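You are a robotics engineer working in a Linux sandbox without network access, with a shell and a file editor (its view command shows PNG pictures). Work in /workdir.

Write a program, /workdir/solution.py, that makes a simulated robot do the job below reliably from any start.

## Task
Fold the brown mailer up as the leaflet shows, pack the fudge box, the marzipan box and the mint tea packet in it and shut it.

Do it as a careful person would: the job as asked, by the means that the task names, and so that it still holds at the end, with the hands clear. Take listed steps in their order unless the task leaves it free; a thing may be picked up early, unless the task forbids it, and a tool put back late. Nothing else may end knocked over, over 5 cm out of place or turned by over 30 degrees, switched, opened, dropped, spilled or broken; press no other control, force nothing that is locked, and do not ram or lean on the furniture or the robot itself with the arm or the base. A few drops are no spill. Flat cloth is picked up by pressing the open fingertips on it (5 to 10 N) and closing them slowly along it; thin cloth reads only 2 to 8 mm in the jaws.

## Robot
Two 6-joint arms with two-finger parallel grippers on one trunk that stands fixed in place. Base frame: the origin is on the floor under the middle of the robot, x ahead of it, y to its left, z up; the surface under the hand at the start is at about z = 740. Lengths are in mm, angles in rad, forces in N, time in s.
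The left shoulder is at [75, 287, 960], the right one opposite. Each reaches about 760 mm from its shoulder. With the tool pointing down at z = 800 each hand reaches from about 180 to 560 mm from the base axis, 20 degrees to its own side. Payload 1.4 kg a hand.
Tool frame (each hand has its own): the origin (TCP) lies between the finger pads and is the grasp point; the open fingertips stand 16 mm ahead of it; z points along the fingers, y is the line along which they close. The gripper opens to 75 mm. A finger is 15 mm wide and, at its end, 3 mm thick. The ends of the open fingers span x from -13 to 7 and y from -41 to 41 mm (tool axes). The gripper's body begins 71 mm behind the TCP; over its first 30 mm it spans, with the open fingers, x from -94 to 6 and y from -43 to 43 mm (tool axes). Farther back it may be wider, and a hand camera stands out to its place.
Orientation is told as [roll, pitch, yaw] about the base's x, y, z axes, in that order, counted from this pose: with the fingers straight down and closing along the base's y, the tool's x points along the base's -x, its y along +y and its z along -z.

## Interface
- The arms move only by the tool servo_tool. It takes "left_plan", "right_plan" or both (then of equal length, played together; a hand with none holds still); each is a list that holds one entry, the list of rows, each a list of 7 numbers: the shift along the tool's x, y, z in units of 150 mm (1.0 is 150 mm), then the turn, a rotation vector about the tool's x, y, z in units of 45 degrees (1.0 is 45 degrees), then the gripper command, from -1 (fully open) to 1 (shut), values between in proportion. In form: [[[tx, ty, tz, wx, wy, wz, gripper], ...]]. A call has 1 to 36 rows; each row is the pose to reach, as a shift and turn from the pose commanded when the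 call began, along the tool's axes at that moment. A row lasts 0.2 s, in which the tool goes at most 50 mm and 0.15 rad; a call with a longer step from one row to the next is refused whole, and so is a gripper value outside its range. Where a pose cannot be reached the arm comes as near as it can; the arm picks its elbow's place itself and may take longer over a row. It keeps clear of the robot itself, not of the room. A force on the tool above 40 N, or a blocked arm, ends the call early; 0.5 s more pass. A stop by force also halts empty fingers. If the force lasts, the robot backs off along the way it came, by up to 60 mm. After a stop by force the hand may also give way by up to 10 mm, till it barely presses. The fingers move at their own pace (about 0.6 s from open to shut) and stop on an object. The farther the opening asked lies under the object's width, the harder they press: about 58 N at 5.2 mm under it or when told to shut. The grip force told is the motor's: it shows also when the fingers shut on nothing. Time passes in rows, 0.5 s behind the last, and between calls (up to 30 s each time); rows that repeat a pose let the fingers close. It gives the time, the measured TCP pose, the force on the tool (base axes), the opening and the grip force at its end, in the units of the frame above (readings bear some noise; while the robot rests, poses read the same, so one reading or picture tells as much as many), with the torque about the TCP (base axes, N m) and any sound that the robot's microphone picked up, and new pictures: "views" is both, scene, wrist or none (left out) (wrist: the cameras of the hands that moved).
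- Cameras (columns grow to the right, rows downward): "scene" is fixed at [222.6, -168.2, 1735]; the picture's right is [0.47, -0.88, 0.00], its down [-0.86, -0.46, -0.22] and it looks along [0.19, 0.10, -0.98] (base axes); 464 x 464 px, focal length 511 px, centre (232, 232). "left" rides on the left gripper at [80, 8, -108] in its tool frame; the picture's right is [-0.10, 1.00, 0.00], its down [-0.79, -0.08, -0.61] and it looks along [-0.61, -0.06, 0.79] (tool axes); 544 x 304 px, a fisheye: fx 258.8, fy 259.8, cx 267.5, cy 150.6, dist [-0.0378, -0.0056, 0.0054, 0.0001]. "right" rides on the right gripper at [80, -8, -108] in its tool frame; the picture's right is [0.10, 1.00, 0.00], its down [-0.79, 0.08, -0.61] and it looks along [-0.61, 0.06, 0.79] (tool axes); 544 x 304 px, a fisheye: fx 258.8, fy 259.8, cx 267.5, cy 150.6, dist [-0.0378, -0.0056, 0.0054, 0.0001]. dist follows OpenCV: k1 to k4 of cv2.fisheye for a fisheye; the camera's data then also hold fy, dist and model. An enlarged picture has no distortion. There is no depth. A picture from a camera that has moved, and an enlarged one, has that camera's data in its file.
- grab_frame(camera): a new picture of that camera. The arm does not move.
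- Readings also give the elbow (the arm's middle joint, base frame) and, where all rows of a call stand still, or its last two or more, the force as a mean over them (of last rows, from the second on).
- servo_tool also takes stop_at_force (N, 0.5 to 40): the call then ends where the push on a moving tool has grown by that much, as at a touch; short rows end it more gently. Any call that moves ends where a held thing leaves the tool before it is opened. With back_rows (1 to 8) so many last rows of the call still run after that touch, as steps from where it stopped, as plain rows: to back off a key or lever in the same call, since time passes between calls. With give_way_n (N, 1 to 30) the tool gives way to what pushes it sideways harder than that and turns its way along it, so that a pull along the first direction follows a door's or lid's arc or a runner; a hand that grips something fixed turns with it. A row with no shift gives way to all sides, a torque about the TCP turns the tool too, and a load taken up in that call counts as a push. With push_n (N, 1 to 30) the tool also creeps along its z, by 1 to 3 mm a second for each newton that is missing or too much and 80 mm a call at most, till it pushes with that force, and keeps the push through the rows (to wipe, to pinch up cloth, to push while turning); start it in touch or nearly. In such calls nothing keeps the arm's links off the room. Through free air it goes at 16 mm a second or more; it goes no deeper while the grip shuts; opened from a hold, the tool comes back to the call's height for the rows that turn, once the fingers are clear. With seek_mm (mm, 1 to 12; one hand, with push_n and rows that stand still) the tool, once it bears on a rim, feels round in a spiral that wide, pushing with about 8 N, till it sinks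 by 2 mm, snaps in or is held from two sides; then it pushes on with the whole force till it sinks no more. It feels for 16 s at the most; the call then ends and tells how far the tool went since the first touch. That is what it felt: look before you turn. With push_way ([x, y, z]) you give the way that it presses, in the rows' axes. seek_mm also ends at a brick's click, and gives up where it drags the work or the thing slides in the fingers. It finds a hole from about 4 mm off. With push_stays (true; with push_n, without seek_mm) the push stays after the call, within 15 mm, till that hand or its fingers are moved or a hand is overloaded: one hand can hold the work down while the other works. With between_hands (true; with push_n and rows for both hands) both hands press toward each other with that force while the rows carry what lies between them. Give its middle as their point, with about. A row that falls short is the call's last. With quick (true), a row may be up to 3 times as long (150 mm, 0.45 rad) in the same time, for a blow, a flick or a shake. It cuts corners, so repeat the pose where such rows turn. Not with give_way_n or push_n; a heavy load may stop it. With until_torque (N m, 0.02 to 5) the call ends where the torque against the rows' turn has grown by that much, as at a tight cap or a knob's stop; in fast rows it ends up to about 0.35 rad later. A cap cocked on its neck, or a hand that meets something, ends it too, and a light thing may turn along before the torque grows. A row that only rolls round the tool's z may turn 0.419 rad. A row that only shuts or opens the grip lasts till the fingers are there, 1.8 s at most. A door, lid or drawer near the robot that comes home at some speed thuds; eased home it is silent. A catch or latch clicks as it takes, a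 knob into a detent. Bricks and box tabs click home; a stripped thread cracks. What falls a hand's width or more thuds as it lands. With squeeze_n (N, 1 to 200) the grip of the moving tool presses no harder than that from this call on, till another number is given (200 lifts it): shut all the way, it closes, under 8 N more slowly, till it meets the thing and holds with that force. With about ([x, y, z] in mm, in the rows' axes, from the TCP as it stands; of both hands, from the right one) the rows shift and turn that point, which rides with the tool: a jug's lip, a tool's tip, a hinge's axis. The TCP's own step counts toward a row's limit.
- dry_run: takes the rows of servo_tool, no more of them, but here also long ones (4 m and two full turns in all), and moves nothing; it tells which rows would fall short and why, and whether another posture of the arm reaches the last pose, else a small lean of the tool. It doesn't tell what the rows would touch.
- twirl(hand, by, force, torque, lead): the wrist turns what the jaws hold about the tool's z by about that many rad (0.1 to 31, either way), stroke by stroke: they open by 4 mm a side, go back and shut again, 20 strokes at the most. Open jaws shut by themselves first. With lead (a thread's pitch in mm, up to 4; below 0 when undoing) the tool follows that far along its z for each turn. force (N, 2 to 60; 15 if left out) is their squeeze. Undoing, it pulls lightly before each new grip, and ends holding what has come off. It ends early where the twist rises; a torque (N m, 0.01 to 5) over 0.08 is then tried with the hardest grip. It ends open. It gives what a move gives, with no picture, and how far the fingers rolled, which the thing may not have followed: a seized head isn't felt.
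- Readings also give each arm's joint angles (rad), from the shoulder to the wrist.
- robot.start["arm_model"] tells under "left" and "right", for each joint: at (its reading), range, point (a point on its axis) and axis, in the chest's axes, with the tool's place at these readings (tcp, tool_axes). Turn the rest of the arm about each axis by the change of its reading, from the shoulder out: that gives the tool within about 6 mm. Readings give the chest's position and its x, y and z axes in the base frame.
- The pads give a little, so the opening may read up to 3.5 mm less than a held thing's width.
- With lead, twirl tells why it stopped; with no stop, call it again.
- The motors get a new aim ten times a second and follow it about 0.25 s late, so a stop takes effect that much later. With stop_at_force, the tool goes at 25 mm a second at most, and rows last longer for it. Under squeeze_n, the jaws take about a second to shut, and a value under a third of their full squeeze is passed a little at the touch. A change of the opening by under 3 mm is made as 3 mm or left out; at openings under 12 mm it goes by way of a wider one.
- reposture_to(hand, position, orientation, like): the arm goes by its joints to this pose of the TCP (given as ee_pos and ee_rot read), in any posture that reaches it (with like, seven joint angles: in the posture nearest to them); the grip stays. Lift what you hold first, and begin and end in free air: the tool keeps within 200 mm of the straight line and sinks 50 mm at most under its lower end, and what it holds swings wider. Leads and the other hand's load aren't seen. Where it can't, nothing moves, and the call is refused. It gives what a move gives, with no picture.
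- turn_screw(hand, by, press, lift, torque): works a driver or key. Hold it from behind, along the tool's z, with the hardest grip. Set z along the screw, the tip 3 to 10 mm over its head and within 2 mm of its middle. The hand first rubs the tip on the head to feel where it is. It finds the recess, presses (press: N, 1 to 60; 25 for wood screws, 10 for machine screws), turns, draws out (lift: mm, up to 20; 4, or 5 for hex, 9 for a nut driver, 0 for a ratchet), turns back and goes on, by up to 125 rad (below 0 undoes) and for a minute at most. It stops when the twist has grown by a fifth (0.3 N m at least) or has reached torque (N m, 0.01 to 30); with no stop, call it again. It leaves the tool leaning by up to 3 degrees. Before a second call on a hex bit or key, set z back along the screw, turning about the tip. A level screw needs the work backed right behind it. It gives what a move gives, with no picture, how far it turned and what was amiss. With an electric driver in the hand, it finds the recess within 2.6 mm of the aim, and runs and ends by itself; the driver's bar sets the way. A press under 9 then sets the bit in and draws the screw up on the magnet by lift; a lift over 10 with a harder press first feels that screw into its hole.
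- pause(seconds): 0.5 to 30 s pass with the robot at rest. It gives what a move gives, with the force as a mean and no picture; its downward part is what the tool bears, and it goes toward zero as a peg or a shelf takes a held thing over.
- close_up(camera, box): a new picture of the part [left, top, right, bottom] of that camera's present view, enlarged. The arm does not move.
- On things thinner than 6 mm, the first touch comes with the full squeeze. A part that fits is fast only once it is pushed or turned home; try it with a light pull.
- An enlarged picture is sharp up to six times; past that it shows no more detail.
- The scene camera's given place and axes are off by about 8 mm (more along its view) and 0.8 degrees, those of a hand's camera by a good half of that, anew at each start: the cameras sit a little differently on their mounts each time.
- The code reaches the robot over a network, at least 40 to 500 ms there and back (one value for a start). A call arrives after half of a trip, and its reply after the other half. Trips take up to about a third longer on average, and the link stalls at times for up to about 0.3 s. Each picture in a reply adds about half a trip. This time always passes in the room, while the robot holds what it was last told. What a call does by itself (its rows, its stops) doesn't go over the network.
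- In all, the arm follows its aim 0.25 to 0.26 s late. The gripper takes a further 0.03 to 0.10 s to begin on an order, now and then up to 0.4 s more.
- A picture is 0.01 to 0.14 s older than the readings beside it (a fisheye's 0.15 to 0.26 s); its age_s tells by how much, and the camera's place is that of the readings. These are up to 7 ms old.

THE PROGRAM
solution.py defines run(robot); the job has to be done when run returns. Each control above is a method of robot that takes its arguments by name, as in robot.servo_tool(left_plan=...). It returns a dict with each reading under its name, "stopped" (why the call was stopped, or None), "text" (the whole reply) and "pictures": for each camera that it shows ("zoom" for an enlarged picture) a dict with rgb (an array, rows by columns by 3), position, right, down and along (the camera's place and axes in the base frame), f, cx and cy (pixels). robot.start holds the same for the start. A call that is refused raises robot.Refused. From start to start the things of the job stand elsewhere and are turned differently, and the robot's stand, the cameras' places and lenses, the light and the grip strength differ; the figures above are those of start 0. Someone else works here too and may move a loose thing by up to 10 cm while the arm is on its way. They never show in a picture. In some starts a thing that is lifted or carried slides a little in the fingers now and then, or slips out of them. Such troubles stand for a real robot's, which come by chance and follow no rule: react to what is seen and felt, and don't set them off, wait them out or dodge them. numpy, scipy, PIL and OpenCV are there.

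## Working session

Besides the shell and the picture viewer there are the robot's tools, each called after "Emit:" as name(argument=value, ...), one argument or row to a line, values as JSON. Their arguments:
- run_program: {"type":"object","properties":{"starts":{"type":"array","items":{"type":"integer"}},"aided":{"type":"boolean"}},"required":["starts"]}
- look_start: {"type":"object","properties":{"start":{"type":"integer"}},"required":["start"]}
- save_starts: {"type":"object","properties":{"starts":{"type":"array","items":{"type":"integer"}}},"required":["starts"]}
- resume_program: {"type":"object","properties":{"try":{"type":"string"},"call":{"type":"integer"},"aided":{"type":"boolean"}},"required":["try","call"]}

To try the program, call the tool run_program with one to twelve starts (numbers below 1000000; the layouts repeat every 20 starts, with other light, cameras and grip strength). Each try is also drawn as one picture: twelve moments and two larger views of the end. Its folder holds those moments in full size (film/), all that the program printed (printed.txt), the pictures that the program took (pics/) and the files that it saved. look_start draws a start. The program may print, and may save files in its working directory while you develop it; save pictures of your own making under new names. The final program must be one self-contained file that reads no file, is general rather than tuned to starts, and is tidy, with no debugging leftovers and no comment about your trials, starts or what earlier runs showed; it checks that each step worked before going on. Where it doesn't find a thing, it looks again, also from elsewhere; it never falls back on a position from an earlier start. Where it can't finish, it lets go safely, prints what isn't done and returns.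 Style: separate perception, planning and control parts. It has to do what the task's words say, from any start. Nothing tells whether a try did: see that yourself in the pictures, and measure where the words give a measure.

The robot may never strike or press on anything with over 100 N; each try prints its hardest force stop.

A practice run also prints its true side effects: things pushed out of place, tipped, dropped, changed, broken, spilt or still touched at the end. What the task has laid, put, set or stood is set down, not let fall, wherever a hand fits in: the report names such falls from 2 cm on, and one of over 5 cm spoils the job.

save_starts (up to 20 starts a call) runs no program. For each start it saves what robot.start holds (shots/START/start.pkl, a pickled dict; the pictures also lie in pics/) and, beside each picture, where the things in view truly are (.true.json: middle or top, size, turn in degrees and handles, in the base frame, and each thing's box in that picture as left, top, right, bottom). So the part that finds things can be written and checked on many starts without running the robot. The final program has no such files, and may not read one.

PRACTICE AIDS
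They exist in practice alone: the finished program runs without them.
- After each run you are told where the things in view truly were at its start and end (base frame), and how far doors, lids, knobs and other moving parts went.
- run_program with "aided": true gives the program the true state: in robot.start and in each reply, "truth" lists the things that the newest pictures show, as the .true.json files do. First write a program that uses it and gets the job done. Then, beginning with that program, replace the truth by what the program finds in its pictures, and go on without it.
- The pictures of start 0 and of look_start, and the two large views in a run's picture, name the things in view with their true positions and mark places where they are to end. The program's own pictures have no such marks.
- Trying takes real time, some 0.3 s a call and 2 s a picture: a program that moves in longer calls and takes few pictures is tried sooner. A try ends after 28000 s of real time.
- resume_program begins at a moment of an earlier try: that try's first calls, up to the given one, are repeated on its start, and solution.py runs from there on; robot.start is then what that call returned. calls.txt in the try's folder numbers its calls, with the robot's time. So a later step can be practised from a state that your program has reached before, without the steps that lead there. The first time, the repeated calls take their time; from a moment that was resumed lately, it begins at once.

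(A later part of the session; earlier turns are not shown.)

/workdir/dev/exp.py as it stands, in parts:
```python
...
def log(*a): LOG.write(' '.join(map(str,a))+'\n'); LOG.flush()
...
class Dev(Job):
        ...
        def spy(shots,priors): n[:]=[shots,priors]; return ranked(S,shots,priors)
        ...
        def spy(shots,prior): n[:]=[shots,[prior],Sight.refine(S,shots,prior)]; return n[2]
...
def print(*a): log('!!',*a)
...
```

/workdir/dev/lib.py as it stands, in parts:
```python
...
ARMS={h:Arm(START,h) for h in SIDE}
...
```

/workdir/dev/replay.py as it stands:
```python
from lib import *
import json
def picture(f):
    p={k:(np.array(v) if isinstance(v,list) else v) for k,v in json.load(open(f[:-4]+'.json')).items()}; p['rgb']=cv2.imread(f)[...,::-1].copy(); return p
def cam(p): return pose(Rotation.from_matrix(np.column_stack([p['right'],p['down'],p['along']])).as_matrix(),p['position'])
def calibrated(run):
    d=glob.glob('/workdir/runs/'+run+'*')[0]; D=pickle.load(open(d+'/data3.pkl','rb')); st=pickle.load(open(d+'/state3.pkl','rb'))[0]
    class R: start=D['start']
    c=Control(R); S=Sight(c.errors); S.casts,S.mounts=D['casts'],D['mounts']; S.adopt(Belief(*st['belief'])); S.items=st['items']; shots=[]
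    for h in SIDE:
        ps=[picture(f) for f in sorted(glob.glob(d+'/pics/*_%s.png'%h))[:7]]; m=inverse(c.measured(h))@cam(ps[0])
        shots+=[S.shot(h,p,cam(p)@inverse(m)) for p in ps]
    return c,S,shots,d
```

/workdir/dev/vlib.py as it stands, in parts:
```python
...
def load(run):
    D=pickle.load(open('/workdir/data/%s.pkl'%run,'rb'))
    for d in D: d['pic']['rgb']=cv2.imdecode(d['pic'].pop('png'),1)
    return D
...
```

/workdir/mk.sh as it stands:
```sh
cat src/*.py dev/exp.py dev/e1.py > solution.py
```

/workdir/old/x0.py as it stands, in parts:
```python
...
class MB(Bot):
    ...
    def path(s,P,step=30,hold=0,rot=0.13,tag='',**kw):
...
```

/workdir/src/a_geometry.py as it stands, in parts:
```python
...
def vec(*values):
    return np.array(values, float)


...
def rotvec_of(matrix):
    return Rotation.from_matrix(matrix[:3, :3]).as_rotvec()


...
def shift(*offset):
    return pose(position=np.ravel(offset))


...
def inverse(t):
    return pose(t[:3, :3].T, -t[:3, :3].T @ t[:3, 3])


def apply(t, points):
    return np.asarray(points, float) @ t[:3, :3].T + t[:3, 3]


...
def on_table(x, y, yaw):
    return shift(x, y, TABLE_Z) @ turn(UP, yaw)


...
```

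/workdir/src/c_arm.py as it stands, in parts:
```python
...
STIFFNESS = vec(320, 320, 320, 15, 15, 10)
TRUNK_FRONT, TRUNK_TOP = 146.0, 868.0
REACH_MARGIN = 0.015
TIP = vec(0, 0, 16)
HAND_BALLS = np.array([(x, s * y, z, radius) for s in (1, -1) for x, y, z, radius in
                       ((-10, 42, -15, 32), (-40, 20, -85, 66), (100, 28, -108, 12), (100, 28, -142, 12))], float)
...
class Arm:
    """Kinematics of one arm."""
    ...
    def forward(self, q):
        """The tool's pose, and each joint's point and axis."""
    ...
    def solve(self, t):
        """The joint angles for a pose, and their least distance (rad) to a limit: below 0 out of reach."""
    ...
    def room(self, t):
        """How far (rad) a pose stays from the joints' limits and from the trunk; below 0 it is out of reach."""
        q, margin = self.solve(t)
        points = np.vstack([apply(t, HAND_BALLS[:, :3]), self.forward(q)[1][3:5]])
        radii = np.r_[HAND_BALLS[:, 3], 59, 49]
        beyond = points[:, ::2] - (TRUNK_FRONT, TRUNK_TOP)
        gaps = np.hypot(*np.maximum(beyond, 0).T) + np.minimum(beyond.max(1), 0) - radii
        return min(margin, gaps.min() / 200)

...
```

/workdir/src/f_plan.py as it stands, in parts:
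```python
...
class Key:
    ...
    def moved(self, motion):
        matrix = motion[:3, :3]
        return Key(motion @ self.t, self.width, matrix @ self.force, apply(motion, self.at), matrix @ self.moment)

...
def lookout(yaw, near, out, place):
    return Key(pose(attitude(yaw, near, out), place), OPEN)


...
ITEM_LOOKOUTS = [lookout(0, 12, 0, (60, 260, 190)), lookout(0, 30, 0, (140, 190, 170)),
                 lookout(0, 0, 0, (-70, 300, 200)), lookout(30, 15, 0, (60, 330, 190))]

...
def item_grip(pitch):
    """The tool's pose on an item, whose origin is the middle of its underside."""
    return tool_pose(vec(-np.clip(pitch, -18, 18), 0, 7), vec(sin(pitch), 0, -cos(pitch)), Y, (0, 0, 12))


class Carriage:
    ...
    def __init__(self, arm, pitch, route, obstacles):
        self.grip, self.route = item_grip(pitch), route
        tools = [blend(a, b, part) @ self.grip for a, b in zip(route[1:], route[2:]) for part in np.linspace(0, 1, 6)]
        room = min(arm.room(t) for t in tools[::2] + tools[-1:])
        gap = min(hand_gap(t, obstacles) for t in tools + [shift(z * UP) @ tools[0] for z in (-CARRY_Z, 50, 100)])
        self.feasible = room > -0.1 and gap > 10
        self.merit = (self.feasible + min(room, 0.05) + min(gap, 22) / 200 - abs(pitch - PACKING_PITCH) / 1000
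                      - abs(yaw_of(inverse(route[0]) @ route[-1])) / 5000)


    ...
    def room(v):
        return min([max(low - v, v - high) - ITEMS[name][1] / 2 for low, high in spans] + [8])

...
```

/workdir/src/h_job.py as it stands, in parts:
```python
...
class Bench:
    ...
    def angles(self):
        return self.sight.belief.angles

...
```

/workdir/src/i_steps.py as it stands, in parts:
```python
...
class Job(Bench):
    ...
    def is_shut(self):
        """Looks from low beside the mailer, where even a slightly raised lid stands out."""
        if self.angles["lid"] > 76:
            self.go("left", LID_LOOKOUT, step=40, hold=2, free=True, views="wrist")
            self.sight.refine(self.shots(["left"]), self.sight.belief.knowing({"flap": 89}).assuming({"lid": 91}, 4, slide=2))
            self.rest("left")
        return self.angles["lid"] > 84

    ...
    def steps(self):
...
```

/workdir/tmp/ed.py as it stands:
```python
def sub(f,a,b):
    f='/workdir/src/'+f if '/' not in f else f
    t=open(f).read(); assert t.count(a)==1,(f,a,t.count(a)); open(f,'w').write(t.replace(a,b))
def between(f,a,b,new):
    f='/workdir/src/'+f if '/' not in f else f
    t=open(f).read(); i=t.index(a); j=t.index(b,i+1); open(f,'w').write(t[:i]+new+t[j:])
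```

```bash
cd /workdir; cat src/e_sight.py
```

```text
# ---------------------------------------------------------------- perception: the items

def block_outline(frame, size, view):
    """The outline of a block that stands on a frame's origin, in a camera's axes."""
    eye = inverse(frame)[:3, 3] - UP * size[2] / 2
    places, directions = [np.zeros((0, 3))], [np.zeros((0, 3))]
    for a, b, c in ((0, 1, 2), (1, 2, 0), (2, 0, 1)):
        for sign_a, sign_b in ((1, 1), (1, -1), (-1, 1), (-1, -1)):
            if (eye[a] * sign_a > size[a] / 2) != (eye[b] * sign_b > size[b] / 2):
                ends = np.zeros((2, 3))
                ends[:, a], ends[:, b], ends[:, c] = sign_a, sign_b, (-1, 1)
                points, along = polyline((ends + UP) * size / 2, 3)
                places.append(points)
                directions.append(along)
    points = apply(frame, np.vstack(places))
    outward, extent = across(points, np.vstack(directions) @ frame[:3, :3].T)
    outward *= np.sign(((points - apply(frame, UP * size[2] / 2)) * outward).sum(1))[:, None]
    shown = view.shows(view.pixels(points))
    return Outline(points[shown], outward[shown], rigid_slopes(points, outward, frame)[shown], 6 * extent[shown])


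def item_blobs(name, view, camera, floor):
    """Rough poses of the patches that have an item's colour and no more than about its size."""
    length, width, height = ITEMS[name]
    mask = cv2.morphologyEx((view.items[name] > 0.5).astype(np.uint8), cv2.MORPH_CLOSE, np.ones((5, 5), np.uint8))
    for contour in cv2.findContours(mask, cv2.RETR_EXTERNAL, cv2.CHAIN_APPROX_NONE)[0]:
        rays = view.rays(contour[:, 0].astype(float)) @ camera[:3, :3].T
        if len(rays) < 30 or rays[:, 2].max() > -0.25:
            continue
        spots = (camera[:3, 3] + rays * (floor + 0.6 * height - camera[2, 3]) / rays[:, 2:])[:, :2].astype(np.float32)
        centre, sides, yaw = cv2.minAreaRect(spots)
        if 0.3 * length * width < cv2.contourArea(spots) and max(sides) < length + 35 and min(sides) < width + 35:
            for quarter in (0, 90):
                yield shift(*centre, floor) @ turn(UP, yaw + quarter)


def find_item(name, view, camera, floor=TABLE_Z):
    """The pose of an item in a view and how well it fits; None if it does not show clearly."""
    closed = cv2.morphologyEx(view.items[name], cv2.MORPH_CLOSE, np.ones((7, 7), np.uint8))
    looks = Looks(view, closed, view.dark * (1 - closed), [view.red, view.yellow])
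    found = []
    for guess in item_blobs(name, view, camera, floor):
        place = inverse(camera) @ guess
        fit = Fit([looks], lambda x: [block_outline(place @ twist(x), ITEMS[name], view)],
                  np.diag(vec(8, 8, 1, 0.2, 0.2, 12) ** 2))
        variance = np.diag(fit.covariance)[[0, 1, 5]].max()
        if fit.share > 0.6 and variance < 16:
            found.append((fit.share - variance / 40, guess @ twist(fit.x * (1, 1, 0, 0, 0, 1))))
    return max(found, key=lambda pair: pair[0], default=None)


# ---------------------------------------------------------------- perception: the free table

class Ground:
    """A map of the free table: plain ground that reaches to the blank with no edge between, and what lies on it."""

    CELL = 5.0
    XS, YS = np.arange(150, 750, CELL), np.arange(-550, 550, CELL)

    def __init__(self, blank, sightings):
        points = np.stack(np.meshgrid(self.XS, self.YS, [TABLE_Z], indexing="ij"), -1).reshape(-1, 3)
        self.free, votes = self.cells(blank, 15), 0
        beside = (self.cells(blank, 25) & ~self.cells(blank, 10)).ravel()
        for view, camera in sightings:
            pixels = view.pixels(apply(inverse(camera), points))
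            shown, patches = view.shows(pixels), np.zeros(len(points), int)
            patches[shown] = view.plain_patches()[tuple(np.int32(pixels[shown]).T[::-1])]
            votes += (patches > 0) & (np.bincount(patches, beside)[patches] >= 8)
        self.free |= votes.reshape(self.free.shape) >= 2

    def cells(self, polygons, margin=0):
        mask = np.zeros((len(self.XS), len(self.YS)), np.uint8)
        for polygon in polygons:
            cv2.fillPoly(mask, [np.int32(np.round((polygon[:, 1::-1] - (self.YS[0], self.XS[0])) / self.CELL))], 1)
        return ndimage.distance_transform_edt(mask == 0) * self.CELL <= margin

    def add(self, polygons):
        self.free = ndimage.binary_closing(self.free | self.cells(polygons, 12), iterations=4)

    def share_free(self, polygon):
        return self.free[self.cells([polygon])].mean()

    def middle(self, y):
        """The middle of the free table's width where the mailer is worked, or as near to it as 60 mm from y."""
        free = self.YS[self.free[(self.XS > 290) & (self.XS < 450)].mean(0) > 0.4]
        return np.clip((free.min(initial=y) + free.max(initial=y)) / 2, y - 60, y + 60)


# ---------------------------------------------------------------- perception: what is believed

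ARM_DOUBT = vec(1.5, 1.5, 1.5, 2.2, 2.2, 2.5, 0.4, 0.4, 0.7, 0.5, 5, 8, 5)
ARM_SAG = vec(0, 0, 0, 0, 0, 0, 0, 0, 0.8, 1.4, 0, 0, 0)
PICTURE_DOUBT = vec(0.8, 0.8, 0.5, 0.25, 0.25, 0.25)
ARM_STATE = {"left": np.s_[0:13], "right": np.s_[13:26]}
BOX_STATE, ANGLE_STATE = np.s_[26:32], np.s_[32:49]
STATES = 49
GOOD_SHARE, SURE_SHARE = 0.7, 0.85


class ArmError:
    """How a hand truly lies off its reading: joint offsets, joints that sag under its weight, and a shift."""

    def __init__(self, arm, hand):
        self.arm, self.values = arm, ARM_SAG
        self.middle = self.joint_slopes(pose(FINGERS_DOWN, (360, 80 * SIDE[hand], 800)))[:3]

    def joint_slopes(self, t):
        """The tool's twist about its TCP for each joint parameter."""
        _, points, axes = self.arm.forward(self.arm.solve(t)[0])
        levers = np.cross(axes, apply(t, (-20, 0, -110)) - points) @ -UP / 100
        turns = np.hstack([np.eye(6), np.diag(levers)[:, 1:5]])
        return np.vstack([np.radians(np.cross(axes, t[:3, 3] - points)).T, axes.T]) @ turns

    def slopes(self, t):
        slopes = self.joint_slopes(t)
        slopes[:3] -= self.middle
        return np.hstack([slopes, np.eye(6, 3)])

    def true_pose(self, read):
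        return twist(self.slopes(read) @ self.values, read[:3, 3]) @ read

    def read_pose(self, true):
        read = true
        for _ in range(2):
            read = read @ inverse(self.true_pose(read)) @ true
        return read


class Shot:
    """A hand's picture, with the pose that the hand read and its camera's place on it."""

    def __init__(self, hand, view, read, mount, error):
        self.hand, self.view, self.read, self.mount = hand, view, read, mount
        self.slopes = error.slopes(read)
        self.looks = Looks(view, view.card, view.cover, [view.red, view.yellow])

    def camera(self, errors, noise=0.0):
        return twist(self.slopes @ errors[ARM_STATE[self.hand]] + noise, self.read[:3, 3]) @ self.read @ self.mount


class Belief:
    """The arms' errors, the mailer's place and its crease angles, with their covariance."""

    def __init__(self, errors, box, angles, covariance):
        self.errors, self.box, self.angles, self.covariance = errors, box, angles, covariance
        self.share = self.support = self.against = self.score = 0.0

    @staticmethod
    def at_start(box):
        doubts = np.r_[ARM_DOUBT, ARM_DOUBT, 1, 1, 0.3, 0.15, 0.15, 1, np.full(len(NAMES), 0.2)]
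        return Belief(np.r_[ARM_SAG, ARM_SAG], box, dict.fromkeys(NAMES, 0.0), np.diag(doubts ** 2))

    def assuming(self, angles=(), doubt=8.0, box=None, slide=0.0):
        """The belief after a change: some creases at new angles, and the mailer moved, give or take a slide."""
        added = np.zeros(STATES)
        added[BOX_STATE] = vec(1, 1, 0, 0, 0, 0.4) * slide
        added[ANGLE_STATE] = [doubt * (name in angles and (name != "base" or angles[name] > 0)) for name in NAMES]
        return Belief(self.errors, self.box if box is None else box, {**self.angles, **dict(angles)},
                      self.covariance + np.diag(added ** 2))

    def knowing(self, angles):
        """The belief with some creases at angles that are beyond doubt."""
        free = np.ones(STATES)
        free[ANGLE_STATE] = [name not in angles for name in NAMES]
        covariance = self.covariance * np.outer(free, free) + np.diag(1 - free) * 0.2
        return Belief(self.errors, self.box, {**self.angles, **angles}, covariance)

    def rocked(self):
        """The belief that the mailer has rocked from its base onto its back wall, or the other way."""
        return self.assuming({"base": 0 if self.angles["base"] > 5 else self.angles["back"], "back": self.angles["back"]})

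    def doubt(self, crease):
        return np.sqrt(np.diag(self.covariance)[ANGLE_STATE][NAMES.index(crease)])

    def overlap(self, shots):
        """A function that tells, for a pose of the mailer, how well its silhouette covers the card in the pictures."""
        polygons = Shape(np.eye(4), [self.angles[name] for name in NAMES]).polygons()
        cameras = [(shot.view, inverse(shot.camera(self.errors))) for shot in shots]
        return lambda box: sum(view.card_within([apply(eye @ box, p) for p in polygons]) for view, eye in cameras)

    def searched(self, shots, step=48.0):
        """The belief with the mailer slid, in ever smaller steps, to where its silhouette fits best."""
        overlap = self.overlap(shots)
        best = overlap(self.box), self.box
        while step > 2:
            moves = [shift(s * step * way) for way in (X, Y) for s in (1, -1)] + [turn(UP, s * step / 3) for s in (1, -1)]
            tried = max(((overlap(best[1] @ move), best[1] @ move) for move in moves), key=lambda pair: pair[0])
            best, step = (tried, step) if tried[0] > best[0] else (best, step / 2)
        return self.assuming(box=best[1], slide=8)

    def fitted(self, shots):
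        """The belief refined by pictures; its share and score tell how well they agree with it."""
        angles = np.array([self.angles[name] for name in NAMES])
        noises = [np.s_[STATES + 6 * k:STATES + 6 * k + 6] for k in range(len(shots))]

        def outline(x, shot, noise):
            eye = inverse(shot.camera(self.errors + x[:BOX_STATE.start], x[noise]))
            found = Shape(eye @ self.box @ twist(x[BOX_STATE]), angles + x[ANGLE_STATE]).outline(shot.view)
            by_hand = -rigid_slopes(found.points, found.outward, eye @ shift(shot.read[:3, 3]))
            slopes = np.zeros((len(by_hand), len(x)))
            slopes[:, BOX_STATE.start:STATES], slopes[:, noise] = found.slopes, by_hand
            slopes[:, ARM_STATE[shot.hand]] = by_hand @ shot.slopes
            found.slopes = slopes
            return found

        prior = np.diag(np.r_[np.zeros(STATES), np.tile(PICTURE_DOUBT, len(shots)) ** 2])
        prior[:STATES, :STATES] = self.covariance
        fit = Fit([shot.looks for shot in shots], lambda x: [outline(x, *pair) for pair in zip(shots, noises)], prior)
        after = Belief(self.errors + fit.x[:BOX_STATE.start], self.box @ twist(fit.x[BOX_STATE]),
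                       dict(zip(NAMES, angles + fit.x[ANGLE_STATE])), fit.covariance[:STATES, :STATES])
        after.share, after.support, after.against, after.fit = fit.share, fit.support, fit.against, fit
        after.score = fit.support - fit.against + after.overlap(shots)(after.box) / 8
        return after


class Sight:
    """Keeps the belief up to date from the hands' pictures."""

    def __init__(self, errors):
        self.errors, self.belief, self.ground, self.items = errors, None, None, {}
        self.casts, self.mounts = {hand: [] for hand in SIDE}, {hand: [] for hand in SIDE}

    def learn_camera(self, hand, picture, read, width):
        """Notes a camera's colour cast and its place on the hand."""
        cast = colour_cast(picture["rgb"])
        self.casts[hand] += [] if cast is None else [cast]
        mount = find_mount(self.view(hand, picture), read, width)
        self.mounts[hand] += [] if mount is None else [mount]

    def view(self, hand, picture):
        return View(picture, np.median(self.casts[hand] or [(0, 0)], axis=0))

    def shot(self, hand, picture, read):
        view = self.view(hand, picture)
        mounts = self.mounts[hand] or [inverse(read) @ view.pose]
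        mount = pose(Rotation.from_matrix([m[:3, :3] for m in mounts]).mean().as_matrix(), np.median(mounts, axis=0)[:3, 3])
        return Shot(hand, view, read, mount, self.errors[hand])

    def adopt(self, belief):
        self.belief = belief
        for hand, error in self.errors.items():
            error.values = belief.errors[ARM_STATE[hand]]

    def find_blank(self, shots):
        """Looks for the flat blank anywhere before the robot; tells whether it was found."""
        guesses = [Belief.at_start(on_table(360, 0, yaw)).searched(shots, 96) for yaw in (-40, 0, 40)]
        best = max((guess.assuming(slide=15).fitted(shots) for guess in guesses), key=lambda belief: belief.score)
        if best.share > GOOD_SHARE and best.support > 40:
            self.adopt(best)
        return self.belief is best

    def refine(self, shots, prior):
        """Adopts the fit of a belief to pictures if they agree with it, and returns the fit."""
        fitted = prior.fitted(shots)
        if fitted.share > GOOD_SHARE:
            self.adopt(fitted)
        return fitted

    def ranked(self, shots, priors):
        """The fits of rival beliefs, the best first; the mailer is sought farther off if none fits well."""
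        fits = [prior.fitted(shots) for prior in priors]
        if max(fit.share for fit in fits) < SURE_SHARE:
            priors = priors + [prior.rocked() for prior in priors if 10 < prior.angles["back"] < 70]
            fits += [prior.searched(shots).fitted(shots) for prior in priors]
        return sorted(fits, key=lambda fit: -fit.score)

    def map_ground(self, shots):
        blank = Shape(self.belief.box, np.zeros(len(NAMES))).polygons()
        self.ground = Ground(blank, [(shot.view, shot.camera(self.belief.errors)) for shot in shots])

    def spot_items(self, shots, names, floor=TABLE_Z):
        """Notes where the named items show in the pictures; tells whether all of them did."""
        complete = True
        for name in names:
            found = [find_item(name, shot.view, shot.camera(self.belief.errors), floor) for shot in shots]
            if any(found):
                self.items[name] = max(filter(None, found), key=lambda pair: pair[0])[1]
            complete &= any(found)
        return complete

    def span_in_tray(self, name, shot):
        """How far across the tray an item reaches that lies in it; None if it is not seen to lie there."""
        eye = inverse(self.belief.box) @ shot.camera(self.belief.errors)
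        mask = cv2.morphologyEx((shot.view.items[name] > 0.5).astype(np.uint8), cv2.MORPH_OPEN, np.ones((3, 3), np.uint8))
        rays = shot.view.rays(np.argwhere(mask)[:, ::-1].astype(float)) @ eye[:3, :3].T
        spots = eye[:3, 3] + rays * (CARD + ITEMS[name][2] - eye[2, 3]) / rays[:, 2:]
        inside, about = ((abs(spots[:, :2]) < (BASE_U + margin, BASE_V + margin)).all(1) for margin in (0, 40))
        if inside.sum() > max(300, 0.9 * about.sum()):
            return tuple(np.percentile(spots[inside, 1], (1, 99)))
        return None
```

```bash
cd /workdir; cat > dev/e1.py <<'E'
FIX=False; WATCH=(4,5)+tuple(range(8,15))
def fine(j,stage,least=3):
    go=j.go_both
    def g(plans,**k):
        h=max(plans,key=lambda h:len(plans[h])); keys=plans[h]
        if j.stage in stage and len(keys)>=least and not k.get('free'):
            for q in keys: go({**plans,h:[q]},**{**k,'hold':k.get('hold',1) if q is keys[-1] else 0}); log('    want',apply(q.t,TIP).round())
            return
        return go(plans,**k)
    j.go_both=g
def main(j,first): steps(j,first)
E
cat tmp/r4.py; cat tmp/c3.py; cat dev/lib.py; cat tmp/v.py; ls runs | tail -8
```

```text
import sys; sys.path.insert(0,'/workdir/dev')
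from lib import *
def room(h,key,fr):
    k=key.on_side(h).moved(fr); A=ARMS[h]; return A.room(A.loaded(k.t,k.force,k.at,k.moment))
for tilt in (30,36,44):
 for steep in (56,64,72):
    o=''
    for x in (312,325,345):
     for y in (0,120):
      fr=on_table(x,y,0); k=front_grip(tilt,0,60); k=k.moved(turn(Y,steep-tilt,k.at))
      o+=' |'+' '.join('%3.0f'%(100*room('left',q,fr)) for q in (k.off(back=42,z=65),k.off(back=42),k))
    print(tilt,steep,o)
for tilt in (30,36,44):
    o=''
    for x in (300,310):
     for y in (0,120):
      fr=on_table(x,y,0)
      o+=' |'+' '.join('%3.0f'%(100*room('left',front_wall_key(*r),fr)) for r in [(tilt, 40, 0.3), (0.6 * tilt, 62, 0.45), (3 + 0.1 * tilt, 86, 0.55),(2,100,.6),(2,118,.7),(0,144,.85)])
    print(tilt,o)
import sys,json,time; sys.path.insert(0,'/workdir/dev')
from replay import *
RUNS={2:'114_start2',4:'114_start4',7:'114_start7',10:'114_start10',1:'106_start1',3:'106_start3',5:'088_start5'}
for s in range(20):
    T={}
    for c in ('scene','left','right'):
        for t in json.load(open(glob.glob(f'/workdir/shots/{s}/pics/*{c}.true.json')[0]))['things']: T.setdefault(t['name'],t)
    m=T['brown mailer']; box=on_table(*m['centre'][:2],m['yaw']+90)
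    items={n:on_table(*T[n]['centre'][:2],T[n]['yaw']) for n in ITEMS if n in T}
    ref=T['long slat']['centre'][:2]+vec(0,44) if 'long slat' in T else vec(T['waste strainer']['centre'][0]+100,T['waste strainer']['centre'][1]-146-644) if 'waste strainer' in T else None
    if s in RUNS: c,S,shots,d=calibrated(RUNS[s]); S.map_ground(shots); G=S.ground; G.add([footprint(*i) for i in items.items()])
    elif ref is None: print(s,'?'); continue
    else:
        G=Ground.__new__(Ground); Xg,Yg=np.meshgrid(G.XS,G.YS,indexing='ij'); G.free=(Yg>ref[1])&((Yg<ref[1]+620)|(Xg>ref[0]+70))&((Xg<ref[0]+220)|(Yg<ref[1]+70)|(Yg>ref[1]+520)); G.add([footprint(*i) for i in items.items()])
    t0=time.time(); goal=work_place(box,items,G); A=work_areas(box,goal); o='mid %d'%G.middle(box[1,3])
    for n in items:
        if in_the_way(n,items[n],A):
            sp=free_spots(n,items,G,goal,A); h=hand_beside(goal,items[n])
            cs=[best_carriage(ARMS[h],items[n],q,np.zeros((0,3)),FETCHING_PITCHES) for q in sp[:3]+sp[3::8]]
            if not cs: o+=' %s NONE'%n[:4]; continue
            c=max(cs,key=lambda w:w.feasible or w.merit); o+=' %s %s>%s(%d) m%.2f'%(n[:4],items[n][:2,3].round(),c.route[-1][:2,3].round(),len(sp),c.merit); items[n]=shift(-30*UP)@c.route[-1]
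    o+=' | pack '+' '.join('%.2f'%packing_carriage(ARMS,p,on_table(365,goal[1,3],0))[1].merit for p in items.values())
    print(s,'*' if s in RUNS else '',box[:2,3],round(yaw_of(box)),ref,'y>%.0f'%goal[1,3],o.replace('.',''),'%.0fs'%(time.time()-t0))
import sys,glob,pickle,os
for f in sorted(glob.glob('/workdir/src/*.py')): exec(compile(open(f).read(),f,'exec'),globals())
np.set_printoptions(precision=2,suppress=True,linewidth=200)
START=pickle.load(open('/workdir/shots/5/start.pkl','rb'))
ARMS={h:Arm(START,h) for h in SIDE}
def margin(h,keys,box,side=None):
    m=9
    for k in keys:
        k=k.on_side(side or h).moved(box); a=ARMS[h]
        m=min(m,a.solve(k.t)[1],a.solve(a.loaded(k.t,k.force,k.at,k.moment))[1])
        P=apply(k.t,hand_corners(k.width)); pts=a.forward(a.solve(k.t)[0])[1]
        P=np.vstack([P,pts[3:5]]); r=np.r_[np.zeros(len(P)-2),59,49]
        g=np.hypot(np.maximum(P[:,0]-TRUNK_FRONT,0),np.maximum(P[:,2]-TRUNK_TOP,0))-r
        if g.min()<5: m=min(m,-0.99)
    return m
def rmap(jobs,xs=range(280,401,20),ys=(-60,0,60,120),rs=(-20,0,20)):
    print('x\\y,rot',*['%d,%d'%(y,r) for r in rs for y in ys])
    for x in xs: print(x,*[('| ' if y==ys[0] else '')+'%3d'%np.clip(100*min(margin(j[0],j[1],on_table(x,y,r),*j[2:]) for j in jobs),-99,99) for r in rs for y in ys])
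def low(keys): return [int(apply(k.t,hand_corners(k.width))[hand_corners(0)[:,2]<10,2].min()) for k in keys]
def box_cloud(lo,hi):
    g=np.stack(np.meshgrid(*[np.linspace(a,b,int((b-a)/6)+2) for a,b in zip(lo,hi)]),-1).reshape(-1,3)
    return g[((g==lo)|(g==hi)).any(1)]
BODY=np.vstack([box_cloud((-100,-45,-110),(6,45,-71)),box_cloud((70,-28,-142),(100,28,-108)),box_cloud((-80,-35,-200),(-8,35,-110))])
def clear(k,ang,lim=12):
    P=apply(k.t,np.vstack([finger_cloud(k.width),BODY])); o={'table':P[:,2].min()}
    for n in PANELS:
        Q=apply(inverse(folded(n,ang)),P); o[n]=np.hypot(np.maximum(-inside(n,Q),0),np.maximum(abs(Q[:,2]-1.5)-1.5,0)).min()
    return {n.replace('left ','L').replace('right ','R'):int(d) for n,d in o.items() if d<lim}
from scipy.spatial import cKDTree
def gap(k1,k2):
    P,Q=[apply(k.t,np.vstack([finger_cloud(k.width),BODY])) for k in (k1,k2)]
    return int(cKDTree(P).query(Q)[0].min())
def hand_corners(width):
    """Corners of the fingers, the gripper's body and its camera, in the tool's axes."""
    finger = [(-6, 0, 16), (6, 0, 16), (-6, 3, 16), (6, 3, 16), (-30, 10, -17), (6, 10, -17),
              (-55, 19, -38), (-95, 24, -57), (6, 24, -60)]
    fingers = [(x, s * (width / 2 + y), z) for x, y, z in finger for s in (1, -1)]
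    body = [(x, y, z) for x in (-100, 6) for y in (-45, 45) for z in (-71, -110)]
    camera = [(x, y, z) for x in (70, 100) for y in (-28, 28) for z in (-108, -142)]
    return np.array(fingers + body + camera, float)
import sys,glob,pickle,numpy as np,cv2
# v.py [run] cams scale cols idx...   (film = last film frame)
a=sys.argv[1:]; d=sorted(glob.glob('/workdir/runs/'+(a[0] if a[0]!='-' else '')+'*'))[-1]; sc=float(a[2]); cols=int(a[3])
ims=[]
for c in a[1].split(','):
    fs=sorted(glob.glob(d+'/film/*.png')) if c=='film' else sorted(glob.glob(d+'/pics/*_'+c+'.png'))
    for i in (a[4:] or ['-1']):
        if -len(fs)<=int(i)<len(fs):
            im=cv2.imread(fs[int(i)]); im=im[:,120:520] if c=='film' else im
            cv2.putText(im,fs[int(i)].split('/')[-1][:-4],(3,14),0,.5,(0,255,255)); ims.append(cv2.resize(im,None,fx=sc,fy=sc,interpolation=cv2.INTER_AREA if sc<1 else cv2.INTER_CUBIC))
rows=[ims[i:i+cols] for i in range(0,len(ims),cols)]
W=max(sum(i.shape[1] for i in r) for r in rows); out=[]
for r in rows:
    H=max(i.shape[0] for i in r); o=np.zeros((H,W,3),np.uint8); x=0
    for i in r: o[:i.shape[0],x:x+i.shape[1]]=i; x+=i.shape[1]
    out.append(o)
cv2.imwrite('/workdir/tmp/a.png',np.vstack(out))
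117_start15
118_start0
118_start11
118_start15
118_start17
119_start0
120_start0
121_start0
```

```bash
cd /workdir; ./lg 118_start17 200 10-10 | tail -30; grep -n "out of" runs/118_start17/calls.txt | cut -c1-400 | head -3; tail -3 runs/118_start17/calls.txt | cut -c1-600
```

```text
S@267 n2 sh0.91 d[1 -1]0.2
268 L[-29 7 124] F[-5 5 -1] w75
269 L[-47 213 171] F[1 0 -2] w75
packed? fudg False (array([-114., 322., 9]), '1', 0)
270 L[55 258 173] F[-6 0 -1] w75 R[37 -260 172] F[-6 -1 -1] w75
271 L[139 185 156] F[1 0 2] w75 R[125 -195 153] F[-6 -2 0] w75
272 L[-71 302 181] F[5 -1 1] w75 R[-94 -299 181] F[5 1 1] w75
273 L[-50 214 173] F[-5 1 0] w75 R[-65 -213 173] F[-5 -1 0] w75
fetch fudg [-1 -1] -1 at [258 343] yaw 2 merit 1.01 pitch 18 to [352 229]
274 L[-135 320 148] F[4 0 3] w75 {'left hand out of reach, ap': "row 5 (row 5: the arm would meet the robot's body; short by 21.0 mm an"}
!! packing the fudge box: a pose is out of reach
275 L[-152 322 213] F[1 -2 -4] w75
276 L[-44 216 172] F[-5 1 -1] w75 R[-64 -209 173] F[-6 -1 -2] w75
S@276 n2 sh0.91 d[1 0]0.3
277 L[-31 7 124] F[-4 5 -1] w75
278 L[-46 216 175] F[-1 0 -2] w75
packed? fudg False (array([-114., 322., 9]), '1', 0)
279 L[54 257 176] F[-6 0 -2] w75 R[33 -258 173] F[-5 -1 -2] w75
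280 L[140 182 153] F[-5 2 0] w75 R[125 -194 154] F[-7 -4 -1] w75
281 L[-66 302 182] F[5 0 1] w75 R[-94 -300 180] F[5 1 1] w75
282 L[58 328 174] F[-6 -2 -2] w75 R[33 -331 173] F[-6 1 -1] w75
283 L[-44 212 171] F[3 0 1] w75 R[-59 -206 171] F[5 1 1] w75
!! ~~~~~~~~~~~~~^^^^^^
 File "solution.py", line 1900, in place_of
 self.find_items([name])
 ~~~~~~~~~~~~~~~^^^^^^^^
 File "solution.py", line 1897, in find_items
 raise Unfinished(f"the {name} was not found")
<run_path>.Unfinished: the fudge box was not found
END stage 10 cpu 31 calls 283 {'Ltop': 88, 'Lin': 92, 'Lout': 90, 'Lbe': 90, 'Lfe': 90, 'Lwing': 0, 'back': 89, 'front': 89, 'Rfe': 90, 'Rout': 90, 'Rtop': 82, 'Rin': 97, 'lid': 0, 'Rbe': 90, 'Rwing':
281 762.8 s servo_tool
282 765.1 s servo_tool
283 768.0 s servo_tool
```

```bash
cd /workdir; sh mk.sh; python3 -c "import ast;ast.parse(open('solution.py').read())"
```

```text
(no output)
```

Emit:
resume_program(
  try="118_start11",
  call=69,
  aided=true,
)

```text
start 11: the program ran to its end; ended at 780 s after 202 calls; force stops 0; side effects: none; picture: runs/122_start11/film.png
truly, at the start (base frame, mm): brown mailer middle [304.0, 7.0, 741.0], turned -108.0 degrees; fudge box middle [536.0, 249.0, 749.0], turned 174.0 degrees; brown mailer inside top [308.0, 6.0, 743.0], turned -108.0 degrees; marzipan box middle [294.0, -283.0, 749.0], turned 28.0 degrees; mint tea packet middle [545.0, -217.0, 749.0], turned 127.0 degrees; brown mailer right back ear middle [353.0, -131.0, 741.0], turned to 0.0 degrees (shut 90.0, open 0.0); brown mailer left outer wall middle [343.0, 126.0, 741.0], turned to -0.0 degrees (shut 90.0, open 0.0); brown mailer left wall top middle [353.0, 159.0, 741.0], turned to 0.0 degrees (shut 90.0, open 0.0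); brown mailer left front ear middle [255.0, 145.0, 741.0], turned to -0.0 degrees (shut 90.0, open 0.0); brown mailer right lid wing middle [443.0, -149.0, 741.0], turned to 0.0 degrees (shut 90.0, open 0.0); brown mailer left inner wall middle [364.0, 191.0, 741.0], turned to 0.0 degrees (shut 90.0, open 0.0); brown mailer right wall top middle [255.0, -145.0, 741.0], turned to 0.0 degrees (shut 90.0, open 0.0); brown mailer right outer wall middle [266.0, -112.0, 741.0], turned to -0.0 degrees (shut 90.0, open 0.0); brown mailer left back ear middle [425.0, 90.0, 741.0], turned to 0.0 degrees (shut 90.0, open 0.0); brown mailer right inner wall middle [244.0, -178.0, 741.0], turned to 0.0 degrees (shut 90.0, open 0.0); brown mailer front wall middle [218.0, 34.0, 741.0], turned to 0.0 degrees (shut 90.0, open 0.0)
truly, at the end (base frame, mm): brown mailer middle [358.0, 29.0, 741.0], turned -90.0 degrees; brown mailer right wall top middle [357.0, -61.0, 805.0], turned to 80.3 degrees (shut 90.0, open 0.0); brown mailer left wall top middle [358.0, 119.0, 805.0], turned to 80.5 degrees (shut 90.0, open 0.0); brown mailer right outer wall middle [357.0, -64.0, 773.0], turned to 89.6 degrees (shut 90.0, open 0.0); brown mailer left outer wall middle [358.0, 123.0, 773.0], turned to 89.6 degrees (shut 90.0, open 0.0); brown mailer right inner wall middle [357.0, -57.0, 775.0], turned to 98.9 degrees (shut 90.0, open 0.0); brown mailer left inner wall middle [358.0, 116.0, 775.0], turned to 98.7 degrees (shut 90.0, open 0.0); long slat middle [361.0, -353.0, 770.0], turned -180.0 degrees; brown mailer lid middle [358.0, 29.0, 802.0], turned to 91.5 degrees (shut 90.0, open 0.0); short slat middle [361.0, -393.0, 770.0], turned -180.0 degrees; brown mailer front wall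 middle [298.0, 30.0, 773.0], turned to 89.3 degrees (shut 90.0, open 0.0); brown mailer back wall middle [416.0, 29.0, 773.0], turned to 90.8 degrees (shut 90.0, open 0.0); thumb screw middle [351.0, 481.0, 779.0], turned -90.0 degrees; slat stand middle [361.0, -413.0, 752.0], turned -90.0 degrees; waste strainer middle [261.0, 481.0, 765.0], turned -90.0 degrees; long slat middle [361.0, -433.0, 770.0], turned -180.0 degrees
truly, parts that move: brown mailer right back ear turns from 90 (shut) to 0 (open) degrees: 0 at the start, 0 to 154.4 on the way, 89.5 at the end; brown mailer left outer wall turns from 90 (shut) to 0 (open) degrees: -0 at the start, -0 to 90.4 on the way, 89.6 at the end; brown mailer left wall top turns from 90 (shut) to 0 (open) degrees: 0 at the start, 0 to 83.1 on the way, 80.5 at the end; brown mailer left front ear turns from 90 (shut) to 0 (open) degrees: -0 at the start, -14.3 to 144.1 on the way, 89.5 at the end; brown mailer right lid wing turns from 90 (shut) to 0 (open) degrees: 0 at the start, -1.2 to 165.7 on the way, 97.2 at the end; brown mailer left inner wall turns from 90 (shut) to 0 (open) degrees: 0 at the start, 0 to 111.8 on the way, 98.7 at the end; brown mailer right wall top turns from 90 (shut) to 0 (open) degrees: 0 at the start, 0 to 97.7 on the way, 80.3 at the end; brown mailer right outer wall turns from 90 (shut) to 0 (open) degrees: -0 at the start, -0 to 90.4 on the way, 89.6 at the end
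```

```bash
cd /workdir; ./sm 122; ls runs/118_start17/pics | tail -24 | tr '\n' ' '; python3 tmp/v.py 118_start17 left 0.9 2 -12 -10 -4 -3
```

```text
--- 122_start11 [3] [4] EASED r -0.00 raise_back_wall 1716 @83 back=41 [5] @87 front=-0 base=38 @96 front=83 base=1 [6] @111n4 Lfe=85 [7] @126n4 Rfe=84 [8] @154 Lout=90 [9] @175 Rout=92 [10] @186 packed? fudg [29.2 73.2] (array([-7., 49., 12]), '1', 0) @199 packed? mint [-70.7 -25.1] (array([0., -49., 12]), '0', 0) @212 packed? marz [-19.4 19.6] (array([-4., 0., 12]), '2', 0) [11] @228 flap=56 lid=2 [12] @242n4sh0.79 Rwing=103 Rwing:103/97 flap:52/57 [13] @256n4 Lwing=101 Rwing:101/97 [14] shut? False 0.6~0.6 sh0.89 2.0 @269n4 lid=86 Rwing:101/97 lid:86/92 Lwing:101/97 flap:100/88 shut? True 88.7~1.1 sh0.94 91.5 
END stage 14 cpu 25 calls 202 {'Rbe': 90
325_left.json 325_left.png 326_left.json 326_left.png 327_left.json 327_left.png 327_right.json 327_right.png 328_left.json 328_left.png 328_right.json 328_right.png 329_left.json 329_left.png 329_right.json 329_right.png 330_left.json 330_left.png 330_right.json 330_right.png 331_left.json 331_left.png 331_right.json 331_right.png 
```

View /workdir/tmp/a.png

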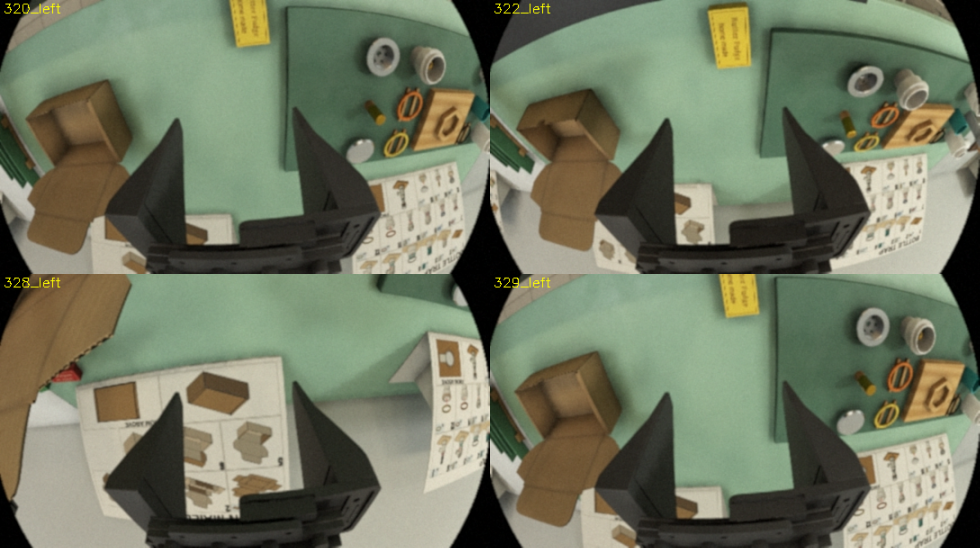

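```bash
cd /workdir; cp dev/e1.py dev/e_std.py; cat >> dev/e1.py <<'E'
def main(j,first):
    c=j.control; r=j.spy.r; A=c.arms['left']; out=[]
    for pitch in (18,0,-18):
      for z in (10,60,110,170):
        o=''
        for y in (0,150,220,290,360,430):
            xs=np.arange(340,150,-6)
            ts=[on_table(x,y,0)@shift(0,0,z)@item_grip(pitch) for x in xs]
            rows=[[*(t[:3,3]/150),*(rotvec_of(t)/(np.pi/4)),-1] for t in (inverse(c.aim['left'])@t for t in ts)]
            d=r.dry_run(left_plan=[rows])
            if not out: log(d['text'][:600]); out.append(1)
            m=re.search(r'[Rr]ows? (\d+)',d['text']); k=int(m[1])-1 if m else -1
            o+=' | %3d %5.2f %s'%(xs[k],A.room(ts[k]),'B' if 'body' in d['text'] else '-')
        log(pitch,z,o)
E
sh mk.sh
```

```text
(no output)
```

Emit:
run_program(
  starts=[17],
)

```text
start 17: the program ran to its end; ended at 13 s after 72 calls; force stops 0; side effects: none; picture: runs/123_start17/film.png
truly, at the start (base frame, mm): brown mailer middle [408.0, -32.0, 741.0], turned -55.0 degrees; fudge box middle [329.0, 350.0, 749.0], turned 2.0 degrees; brown mailer inside top [411.0, -29.0, 743.0], turned -55.0 degrees; marzipan box middle [629.0, -128.0, 749.0], turned 79.0 degrees; mint tea packet middle [623.0, -234.0, 749.0], turned -176.0 degrees; brown mailer left wall top middle [316.0, 99.0, 741.0], turned to 0.0 degrees (shut 90.0, open 0.0); brown mailer left inner wall middle [297.0, 128.0, 741.0], turned to 0.0 degrees (shut 90.0, open 0.0); brown mailer left outer wall middle [336.0, 71.0, 741.0], turned to -0.0 degrees (shut 90.0, open 0.0); brown mailer left back ear middle [414.0, 115.0, 741.0], turned to 0.0 degrees (shut 90.0, open 0.0); brown mailer left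 front ear middle [268.0, 13.0, 741.0], turned to -0.0 degrees (shut 90.0, open 0.0); brown mailer left lid wing middle [495.0, 158.0, 741.0], turned to 0.0 degrees (shut 90.0, open 0.0); brown mailer back wall middle [482.0, 20.0, 741.0], turned to -0.0 degrees (shut 90.0, open 0.0); brown mailer front wall middle [334.0, -83.0, 741.0], turned to 0.0 degrees (shut 90.0, open 0.0); short slat middle [411.0, -423.0, 770.0], turned -180.0 degrees; long slat middle [411.0, -383.0, 770.0], turned -180.0 degrees; short slat middle [411.0, -343.0, 770.0], turned -180.0 degrees
truly, at the end (base frame, mm): brown mailer middle [408.0, -32.0, 741.0], turned -55.0 degrees; fudge box middle [329.0, 350.0, 749.0], turned 2.0 degrees; brown mailer inside top [411.0, -29.0, 743.0], turned -55.0 degrees; marzipan box middle [629.0, -128.0, 749.0], turned 79.0 degrees; mint tea packet middle [623.0, -234.0, 749.0], turned -176.0 degrees; brown mailer left wall top middle [316.0, 99.0, 741.0], turned to 0.0 degrees (shut 90.0, open 0.0); brown mailer left inner wall middle [297.0, 128.0, 741.0], turned to 0.0 degrees (shut 90.0, open 0.0); brown mailer left outer wall middle [336.0, 71.0, 741.0], turned to -0.0 degrees (shut 90.0, open 0.0); brown mailer left back ear middle [414.0, 115.0, 741.0], turned to 0.0 degrees (shut 90.0, open 0.0); brown mailer left front ear middle [268.0, 13.0, 741.0], turned to -0.0 degrees (shut 90.0, open 0.0); brown mailer left lid wing middle [495.0, 158.0, 741.0], turned to 0.0 degrees (shut 90.0, open 0.0); brown mailer back wall middle [482.0, 20.0, 741.0], turned to -0.0 degrees (shut 90.0, open 0.0); brown mailer front wall middle [334.0, -83.0, 741.0], turned to 0.0 degrees (shut 90.0, open 0.0); short slat middle [411.0, -423.0, 770.0], turned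 -180.0 degrees; long slat middle [411.0, -383.0, 770.0], turned -180.0 degrees; short slat middle [411.0, -343.0, 770.0], turned -180.0 degrees
truly, parts that move: brown mailer left wall top turns from 90 (shut) to 0 (open) degrees: 0 at the start, 0 to 0 on the way, 0 at the end; brown mailer left inner wall turns from 90 (shut) to 0 (open) degrees: 0 at the start, 0 to 0 on the way, 0 at the end; brown mailer left outer wall turns from 90 (shut) to 0 (open) degrees: -0 at the start, -0 to -0 on the way, -0 at the end; brown mailer left back ear turns from 90 (shut) to 0 (open) degrees: 0 at the start, 0 to 0 on the way, 0 at the end; brown mailer left front ear turns from 90 (shut) to 0 (open) degrees: -0 at the start, -0 to -0 on the way, -0 at the end; brown mailer left lid wing turns from 90 (shut) to 0 (open) degrees: 0 at the start, 0 to 0 on the way, 0 at the end; brown mailer back wall turns from 90 (shut) to 0 (open) degrees: -0 at the start, -0 to -0 on the way, -0 at the end; brown mailer front wall turns from 90 (shut) to 0 (open) degrees: 0 at the start, 0 to 0 on the way, 0 at the end
```

```bash
cd /workdir; cat runs/123*/log.txt | cut -c1-700
```

```text
left hand would fall short: row 5, 6, 7, 8, 9, 10, 11, 12, 13, 14, 15, 16, 17, 18, 19, 20, 21, 22, 23, 24, 25, 26, 27, 28, 29, 30, 31, 32 (row 5: the arm would meet the robot's body; short by 5.0 mm and 0.0 rad; no clear posture reaches the last pose from here)
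18 10  | 316 -0.01 B | 316 -0.01 B | 316 -0.01 B | 316 -0.01 B | 316 -0.01 B | 316 -0.01 B
18 60  | 202 -0.01 B | 196 -0.03 B | 226  0.05 B | 256  0.05 B | 226  0.05 B | 202 -0.01 B
18 110  | 184 -0.02 B | 184 -0.02 B | 232  0.20 B | 280  0.30 B | 226  0.17 B | 184 -0.02 B
18 170  | 154  0.23 - | 154  0.23 - | 154  0.23 B | 250  0.42 B | 160  0.23 B | 154  0.23 -
0 10  | 166 -0.03 B | 166 -0.03 B | 184 -0.01 B | 196 -0.01 B | 184 -0.01 B | 166 -0.03 B
0 60  | 166 -0.01 B | 166 -0.01 B | 166 -0.01 B | 220  0.23 B | 166 -0.01 B | 166 -0.01 B
0 110  | 166  0.01 B | 166  0.01 B | 166  0.01 B | 214  0.24 B | 166  0.01 B | 166  0.01 B
0 170  | 154  0.23 - | 154  0.23 - | 154  0.23 - | 172  0.26 B | 154  0.23 - | 154  0.23 -
-18 10  | 154  0.06 - | 154  0.06 - | 154  0.06 - | 154  0.06 - | 154  0.06 - | 154  0.06 -
-18 60  | 154  0.06 - | 154  0.06 - | 154  0.06 - | 160  0.09 B | 154  0.06 - | 154  0.06 -
-18 110  | 340 -0.14 - | 154  0.07 - | 154  0.07 - | 154  0.07 B | 154  0.07 - | 154  0.07 -
-18 170  | 340 -0.41 - | 340 -0.03 - | 154  0.23 - | 154  0.21 - | 154  0.22 - | 154  0.26 -
END stage -1 cpu 0 calls 0 {}
```

```bash
cd /workdir; cp dev/e_std.py dev/e1.py; python3 - <<'E'
import sys; sys.path.insert(0,'tmp')
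from ed import *
sub('src/c_arm.py','''        return min(margin, gaps.min() / 200)''','''        to_shoulder = np.linalg.norm(points - self.shoulder, axis=1) - radii - SHOULDER_RADIUS
        return min(margin, gaps.min() / 200, to_shoulder.min() / 200)''')
sub('src/c_arm.py','TRUNK_FRONT, TRUNK_TOP = 146.0, 868.0','TRUNK_FRONT, TRUNK_TOP, SHOULDER_RADIUS = 146.0, 868.0, 46.0')
sub('src/f_plan.py','room = min(arm.room(t) for t in tools[::2] + tools[-1:])','room = min(arm.room(t) for t in [route[0] @ self.grip] + tools[::2] + tools[-1:])')
sub('src/f_plan.py','lookout(0, 0, 0, (-70, 300, 200)), lookout(30, 15, 0, (60, 330, 190))]','lookout(0, -14, 0, (-90, 290, 170)), lookout(30, 15, 0, (60, 330, 190))]')
E
python3 - <<'E'
import sys; sys.path.insert(0,'/workdir/dev')
from lib import *
print(ARMS['left'].shoulder)
for k in ITEM_LOOKOUTS:
    print([round(ARMS['left'].room(k.moved(on_table(x,y,0)).t),2) for x in (330,370) for y in (-90,0,130)])
E
python3 tmp/c3.py
```

```text
[ 60.  300.1 919.3]
[np.float64(0.46), np.float64(0.52), np.float64(0.5), np.float64(0.35), np.float64(0.41), np.float64(0.39)]
[np.float64(0.42), np.float64(0.52), np.float64(0.57), np.float64(0.31), np.float64(0.42), np.float64(0.46)]
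[np.float64(0.33), np.float64(0.33), np.float64(0.33), np.float64(0.3), np.float64(0.3), np.float64(0.29)]
[np.float64(0.57), np.float64(0.57), np.float64(0.45), np.float64(0.47), np.float64(0.47), np.float64(0.35)]
0  [307. -45.] 25 [ 361. -359.] y>-58 mid -47 marz [ 251 -256]>[ 460 -312](1) m113 | pack 115 116 112 0s
1 * [379.  29.] 13 None y>35 mid 15 fudg [516 246]>[480 260](2) m116 | pack 114 115 099 1s
2 * [343.  41.] 31 None y>70 mid 70 | pack 111 -001 115 0s
3 * [354. 169.] 1 None y>120 mid 120 fudg [527 356]>[530 345](8) m115 | pack 114 114 005 1s
4 * [273. -35.] -8 None y>-30 mid -30 fudg [462 206]>[510 180](19) m115 | pack 113 -010 116 1s
5 * [386.  24.] -7 [ 461. -309.] y>35 mid 15 | pack 112 116 114 0s
6 ?
7 * [377. -80.] -10 [ 411. -409.] y>-60 mid -75 | pack 111 -000 114 0s
8 ?
9 ?
10 * [364. 125.] -30 None y>70 mid 70 | pack 112 114 116 0s
11 ?
12 ?
13  [328.  97.] -7 [ 361. -259.] y>48 mid 47 mint [ 445 -132]>[ 513 -162](9) m116 | pack 116 116 113 1s
14 ?
15 ?
16 ?
17  [408. -32.] 35 [ 411. -339.] y>22 mid 22 | pack 116 -012 116 0s
18  [300.  17.] -15 [ 411. -339.] y>-28 mid -27 marz [ 438 -219]>[ 510 -238](15) m116 | pack 116 113 109 1s
19 ?
```

```bash
cd /workdir; python3 - <<'E'
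import sys; sys.path.insert(0,'/workdir/dev')
from lib import *
A=Arm(pickle.load(open('shots/17/start.pkl','rb')),'left'); print(A.points[:3],A.forward(A.home)[1][:3])
for p,z,y,x in ((18,60,220,226),(18,60,290,256),(18,60,360,226),(18,110,220,232),(18,110,290,280),(18,110,360,226),(18,170,290,250),(0,10,290,196),(0,60,290,220),(0,110,290,214),(0,170,290,172),(-18,60,290,160)):
    t=on_table(x+3,y,0)@shift(0,0,z)@item_grip(p); q=A.solve(t)[0]; P=apply(t,HAND_BALLS[:,:3]); J=A.forward(q)[1]
    print(p,z,y,x,[round((np.linalg.norm(P-c,axis=1)-HAND_BALLS[:,3]).min()) for c in (J[0],J[1],vec(75,287,960),vec(60,300,960))],J[1].round())
E
```

```text
[[  59.9  299.9  919.1]
 [  76.7  289.1  960. ]
 [ 148.7  242.7 1209.7]] [[  59.9   299.9   919.1 ]
 [  79.87  299.91  960.  ]
 [  79.89  299.82 1223.98]]
18 60 220 226 [41, 45, 42, 53] [ 77. 290. 960.]
18 60 290 256 [31, 34, 39, 45] [ 80. 299. 960.]
18 60 360 226 [21, 34, 47, 38] [ 78. 308. 960.]
18 110 220 232 [49, 32, 29, 43] [ 77. 290. 960.]
18 110 290 280 [66, 36, 43, 54] [ 80. 299. 960.]
18 110 360 226 [31, 17, 35, 23] [ 78. 308. 960.]
18 170 290 250 [82, 38, 43, 49] [ 80. 299. 960.]
0 10 290 196 [32, 44, 48, 53] [ 80. 299. 960.]
0 60 290 220 [54, 35, 42, 54] [ 80. 299. 960.]
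0 110 290 214 [71, 33, 40, 50] [ 80. 299. 960.]
0 170 290 172 [100, 68, 69, 68] [ 80. 299. 960.]
-18 60 290 160 [61, 36, 43, 54] [ 80. 299. 960.]
```

```bash
cd /workdir; python3 - <<'E'
import sys; sys.path.insert(0,'tmp')
from ed import *
sub('src/c_arm.py','''        points = np.vstack([apply(t, HAND_BALLS[:, :3]), self.forward(q)[1][3:5]])''','''        joints = self.forward(q)[1]
        points = np.vstack([apply(t, HAND_BALLS[:, :3]), joints[3:5]])''')
sub('src/c_arm.py','points - self.shoulder, axis=1)','points - joints[1], axis=1)')
sub('src/c_arm.py','868.0, 46.0','868.0, 44.0')
sub('src/i_steps.py','return self.angles["lid"] > 84','return self.angles["lid"] > 86.5')
E
sh mk.sh
```

```text
(no output)
```

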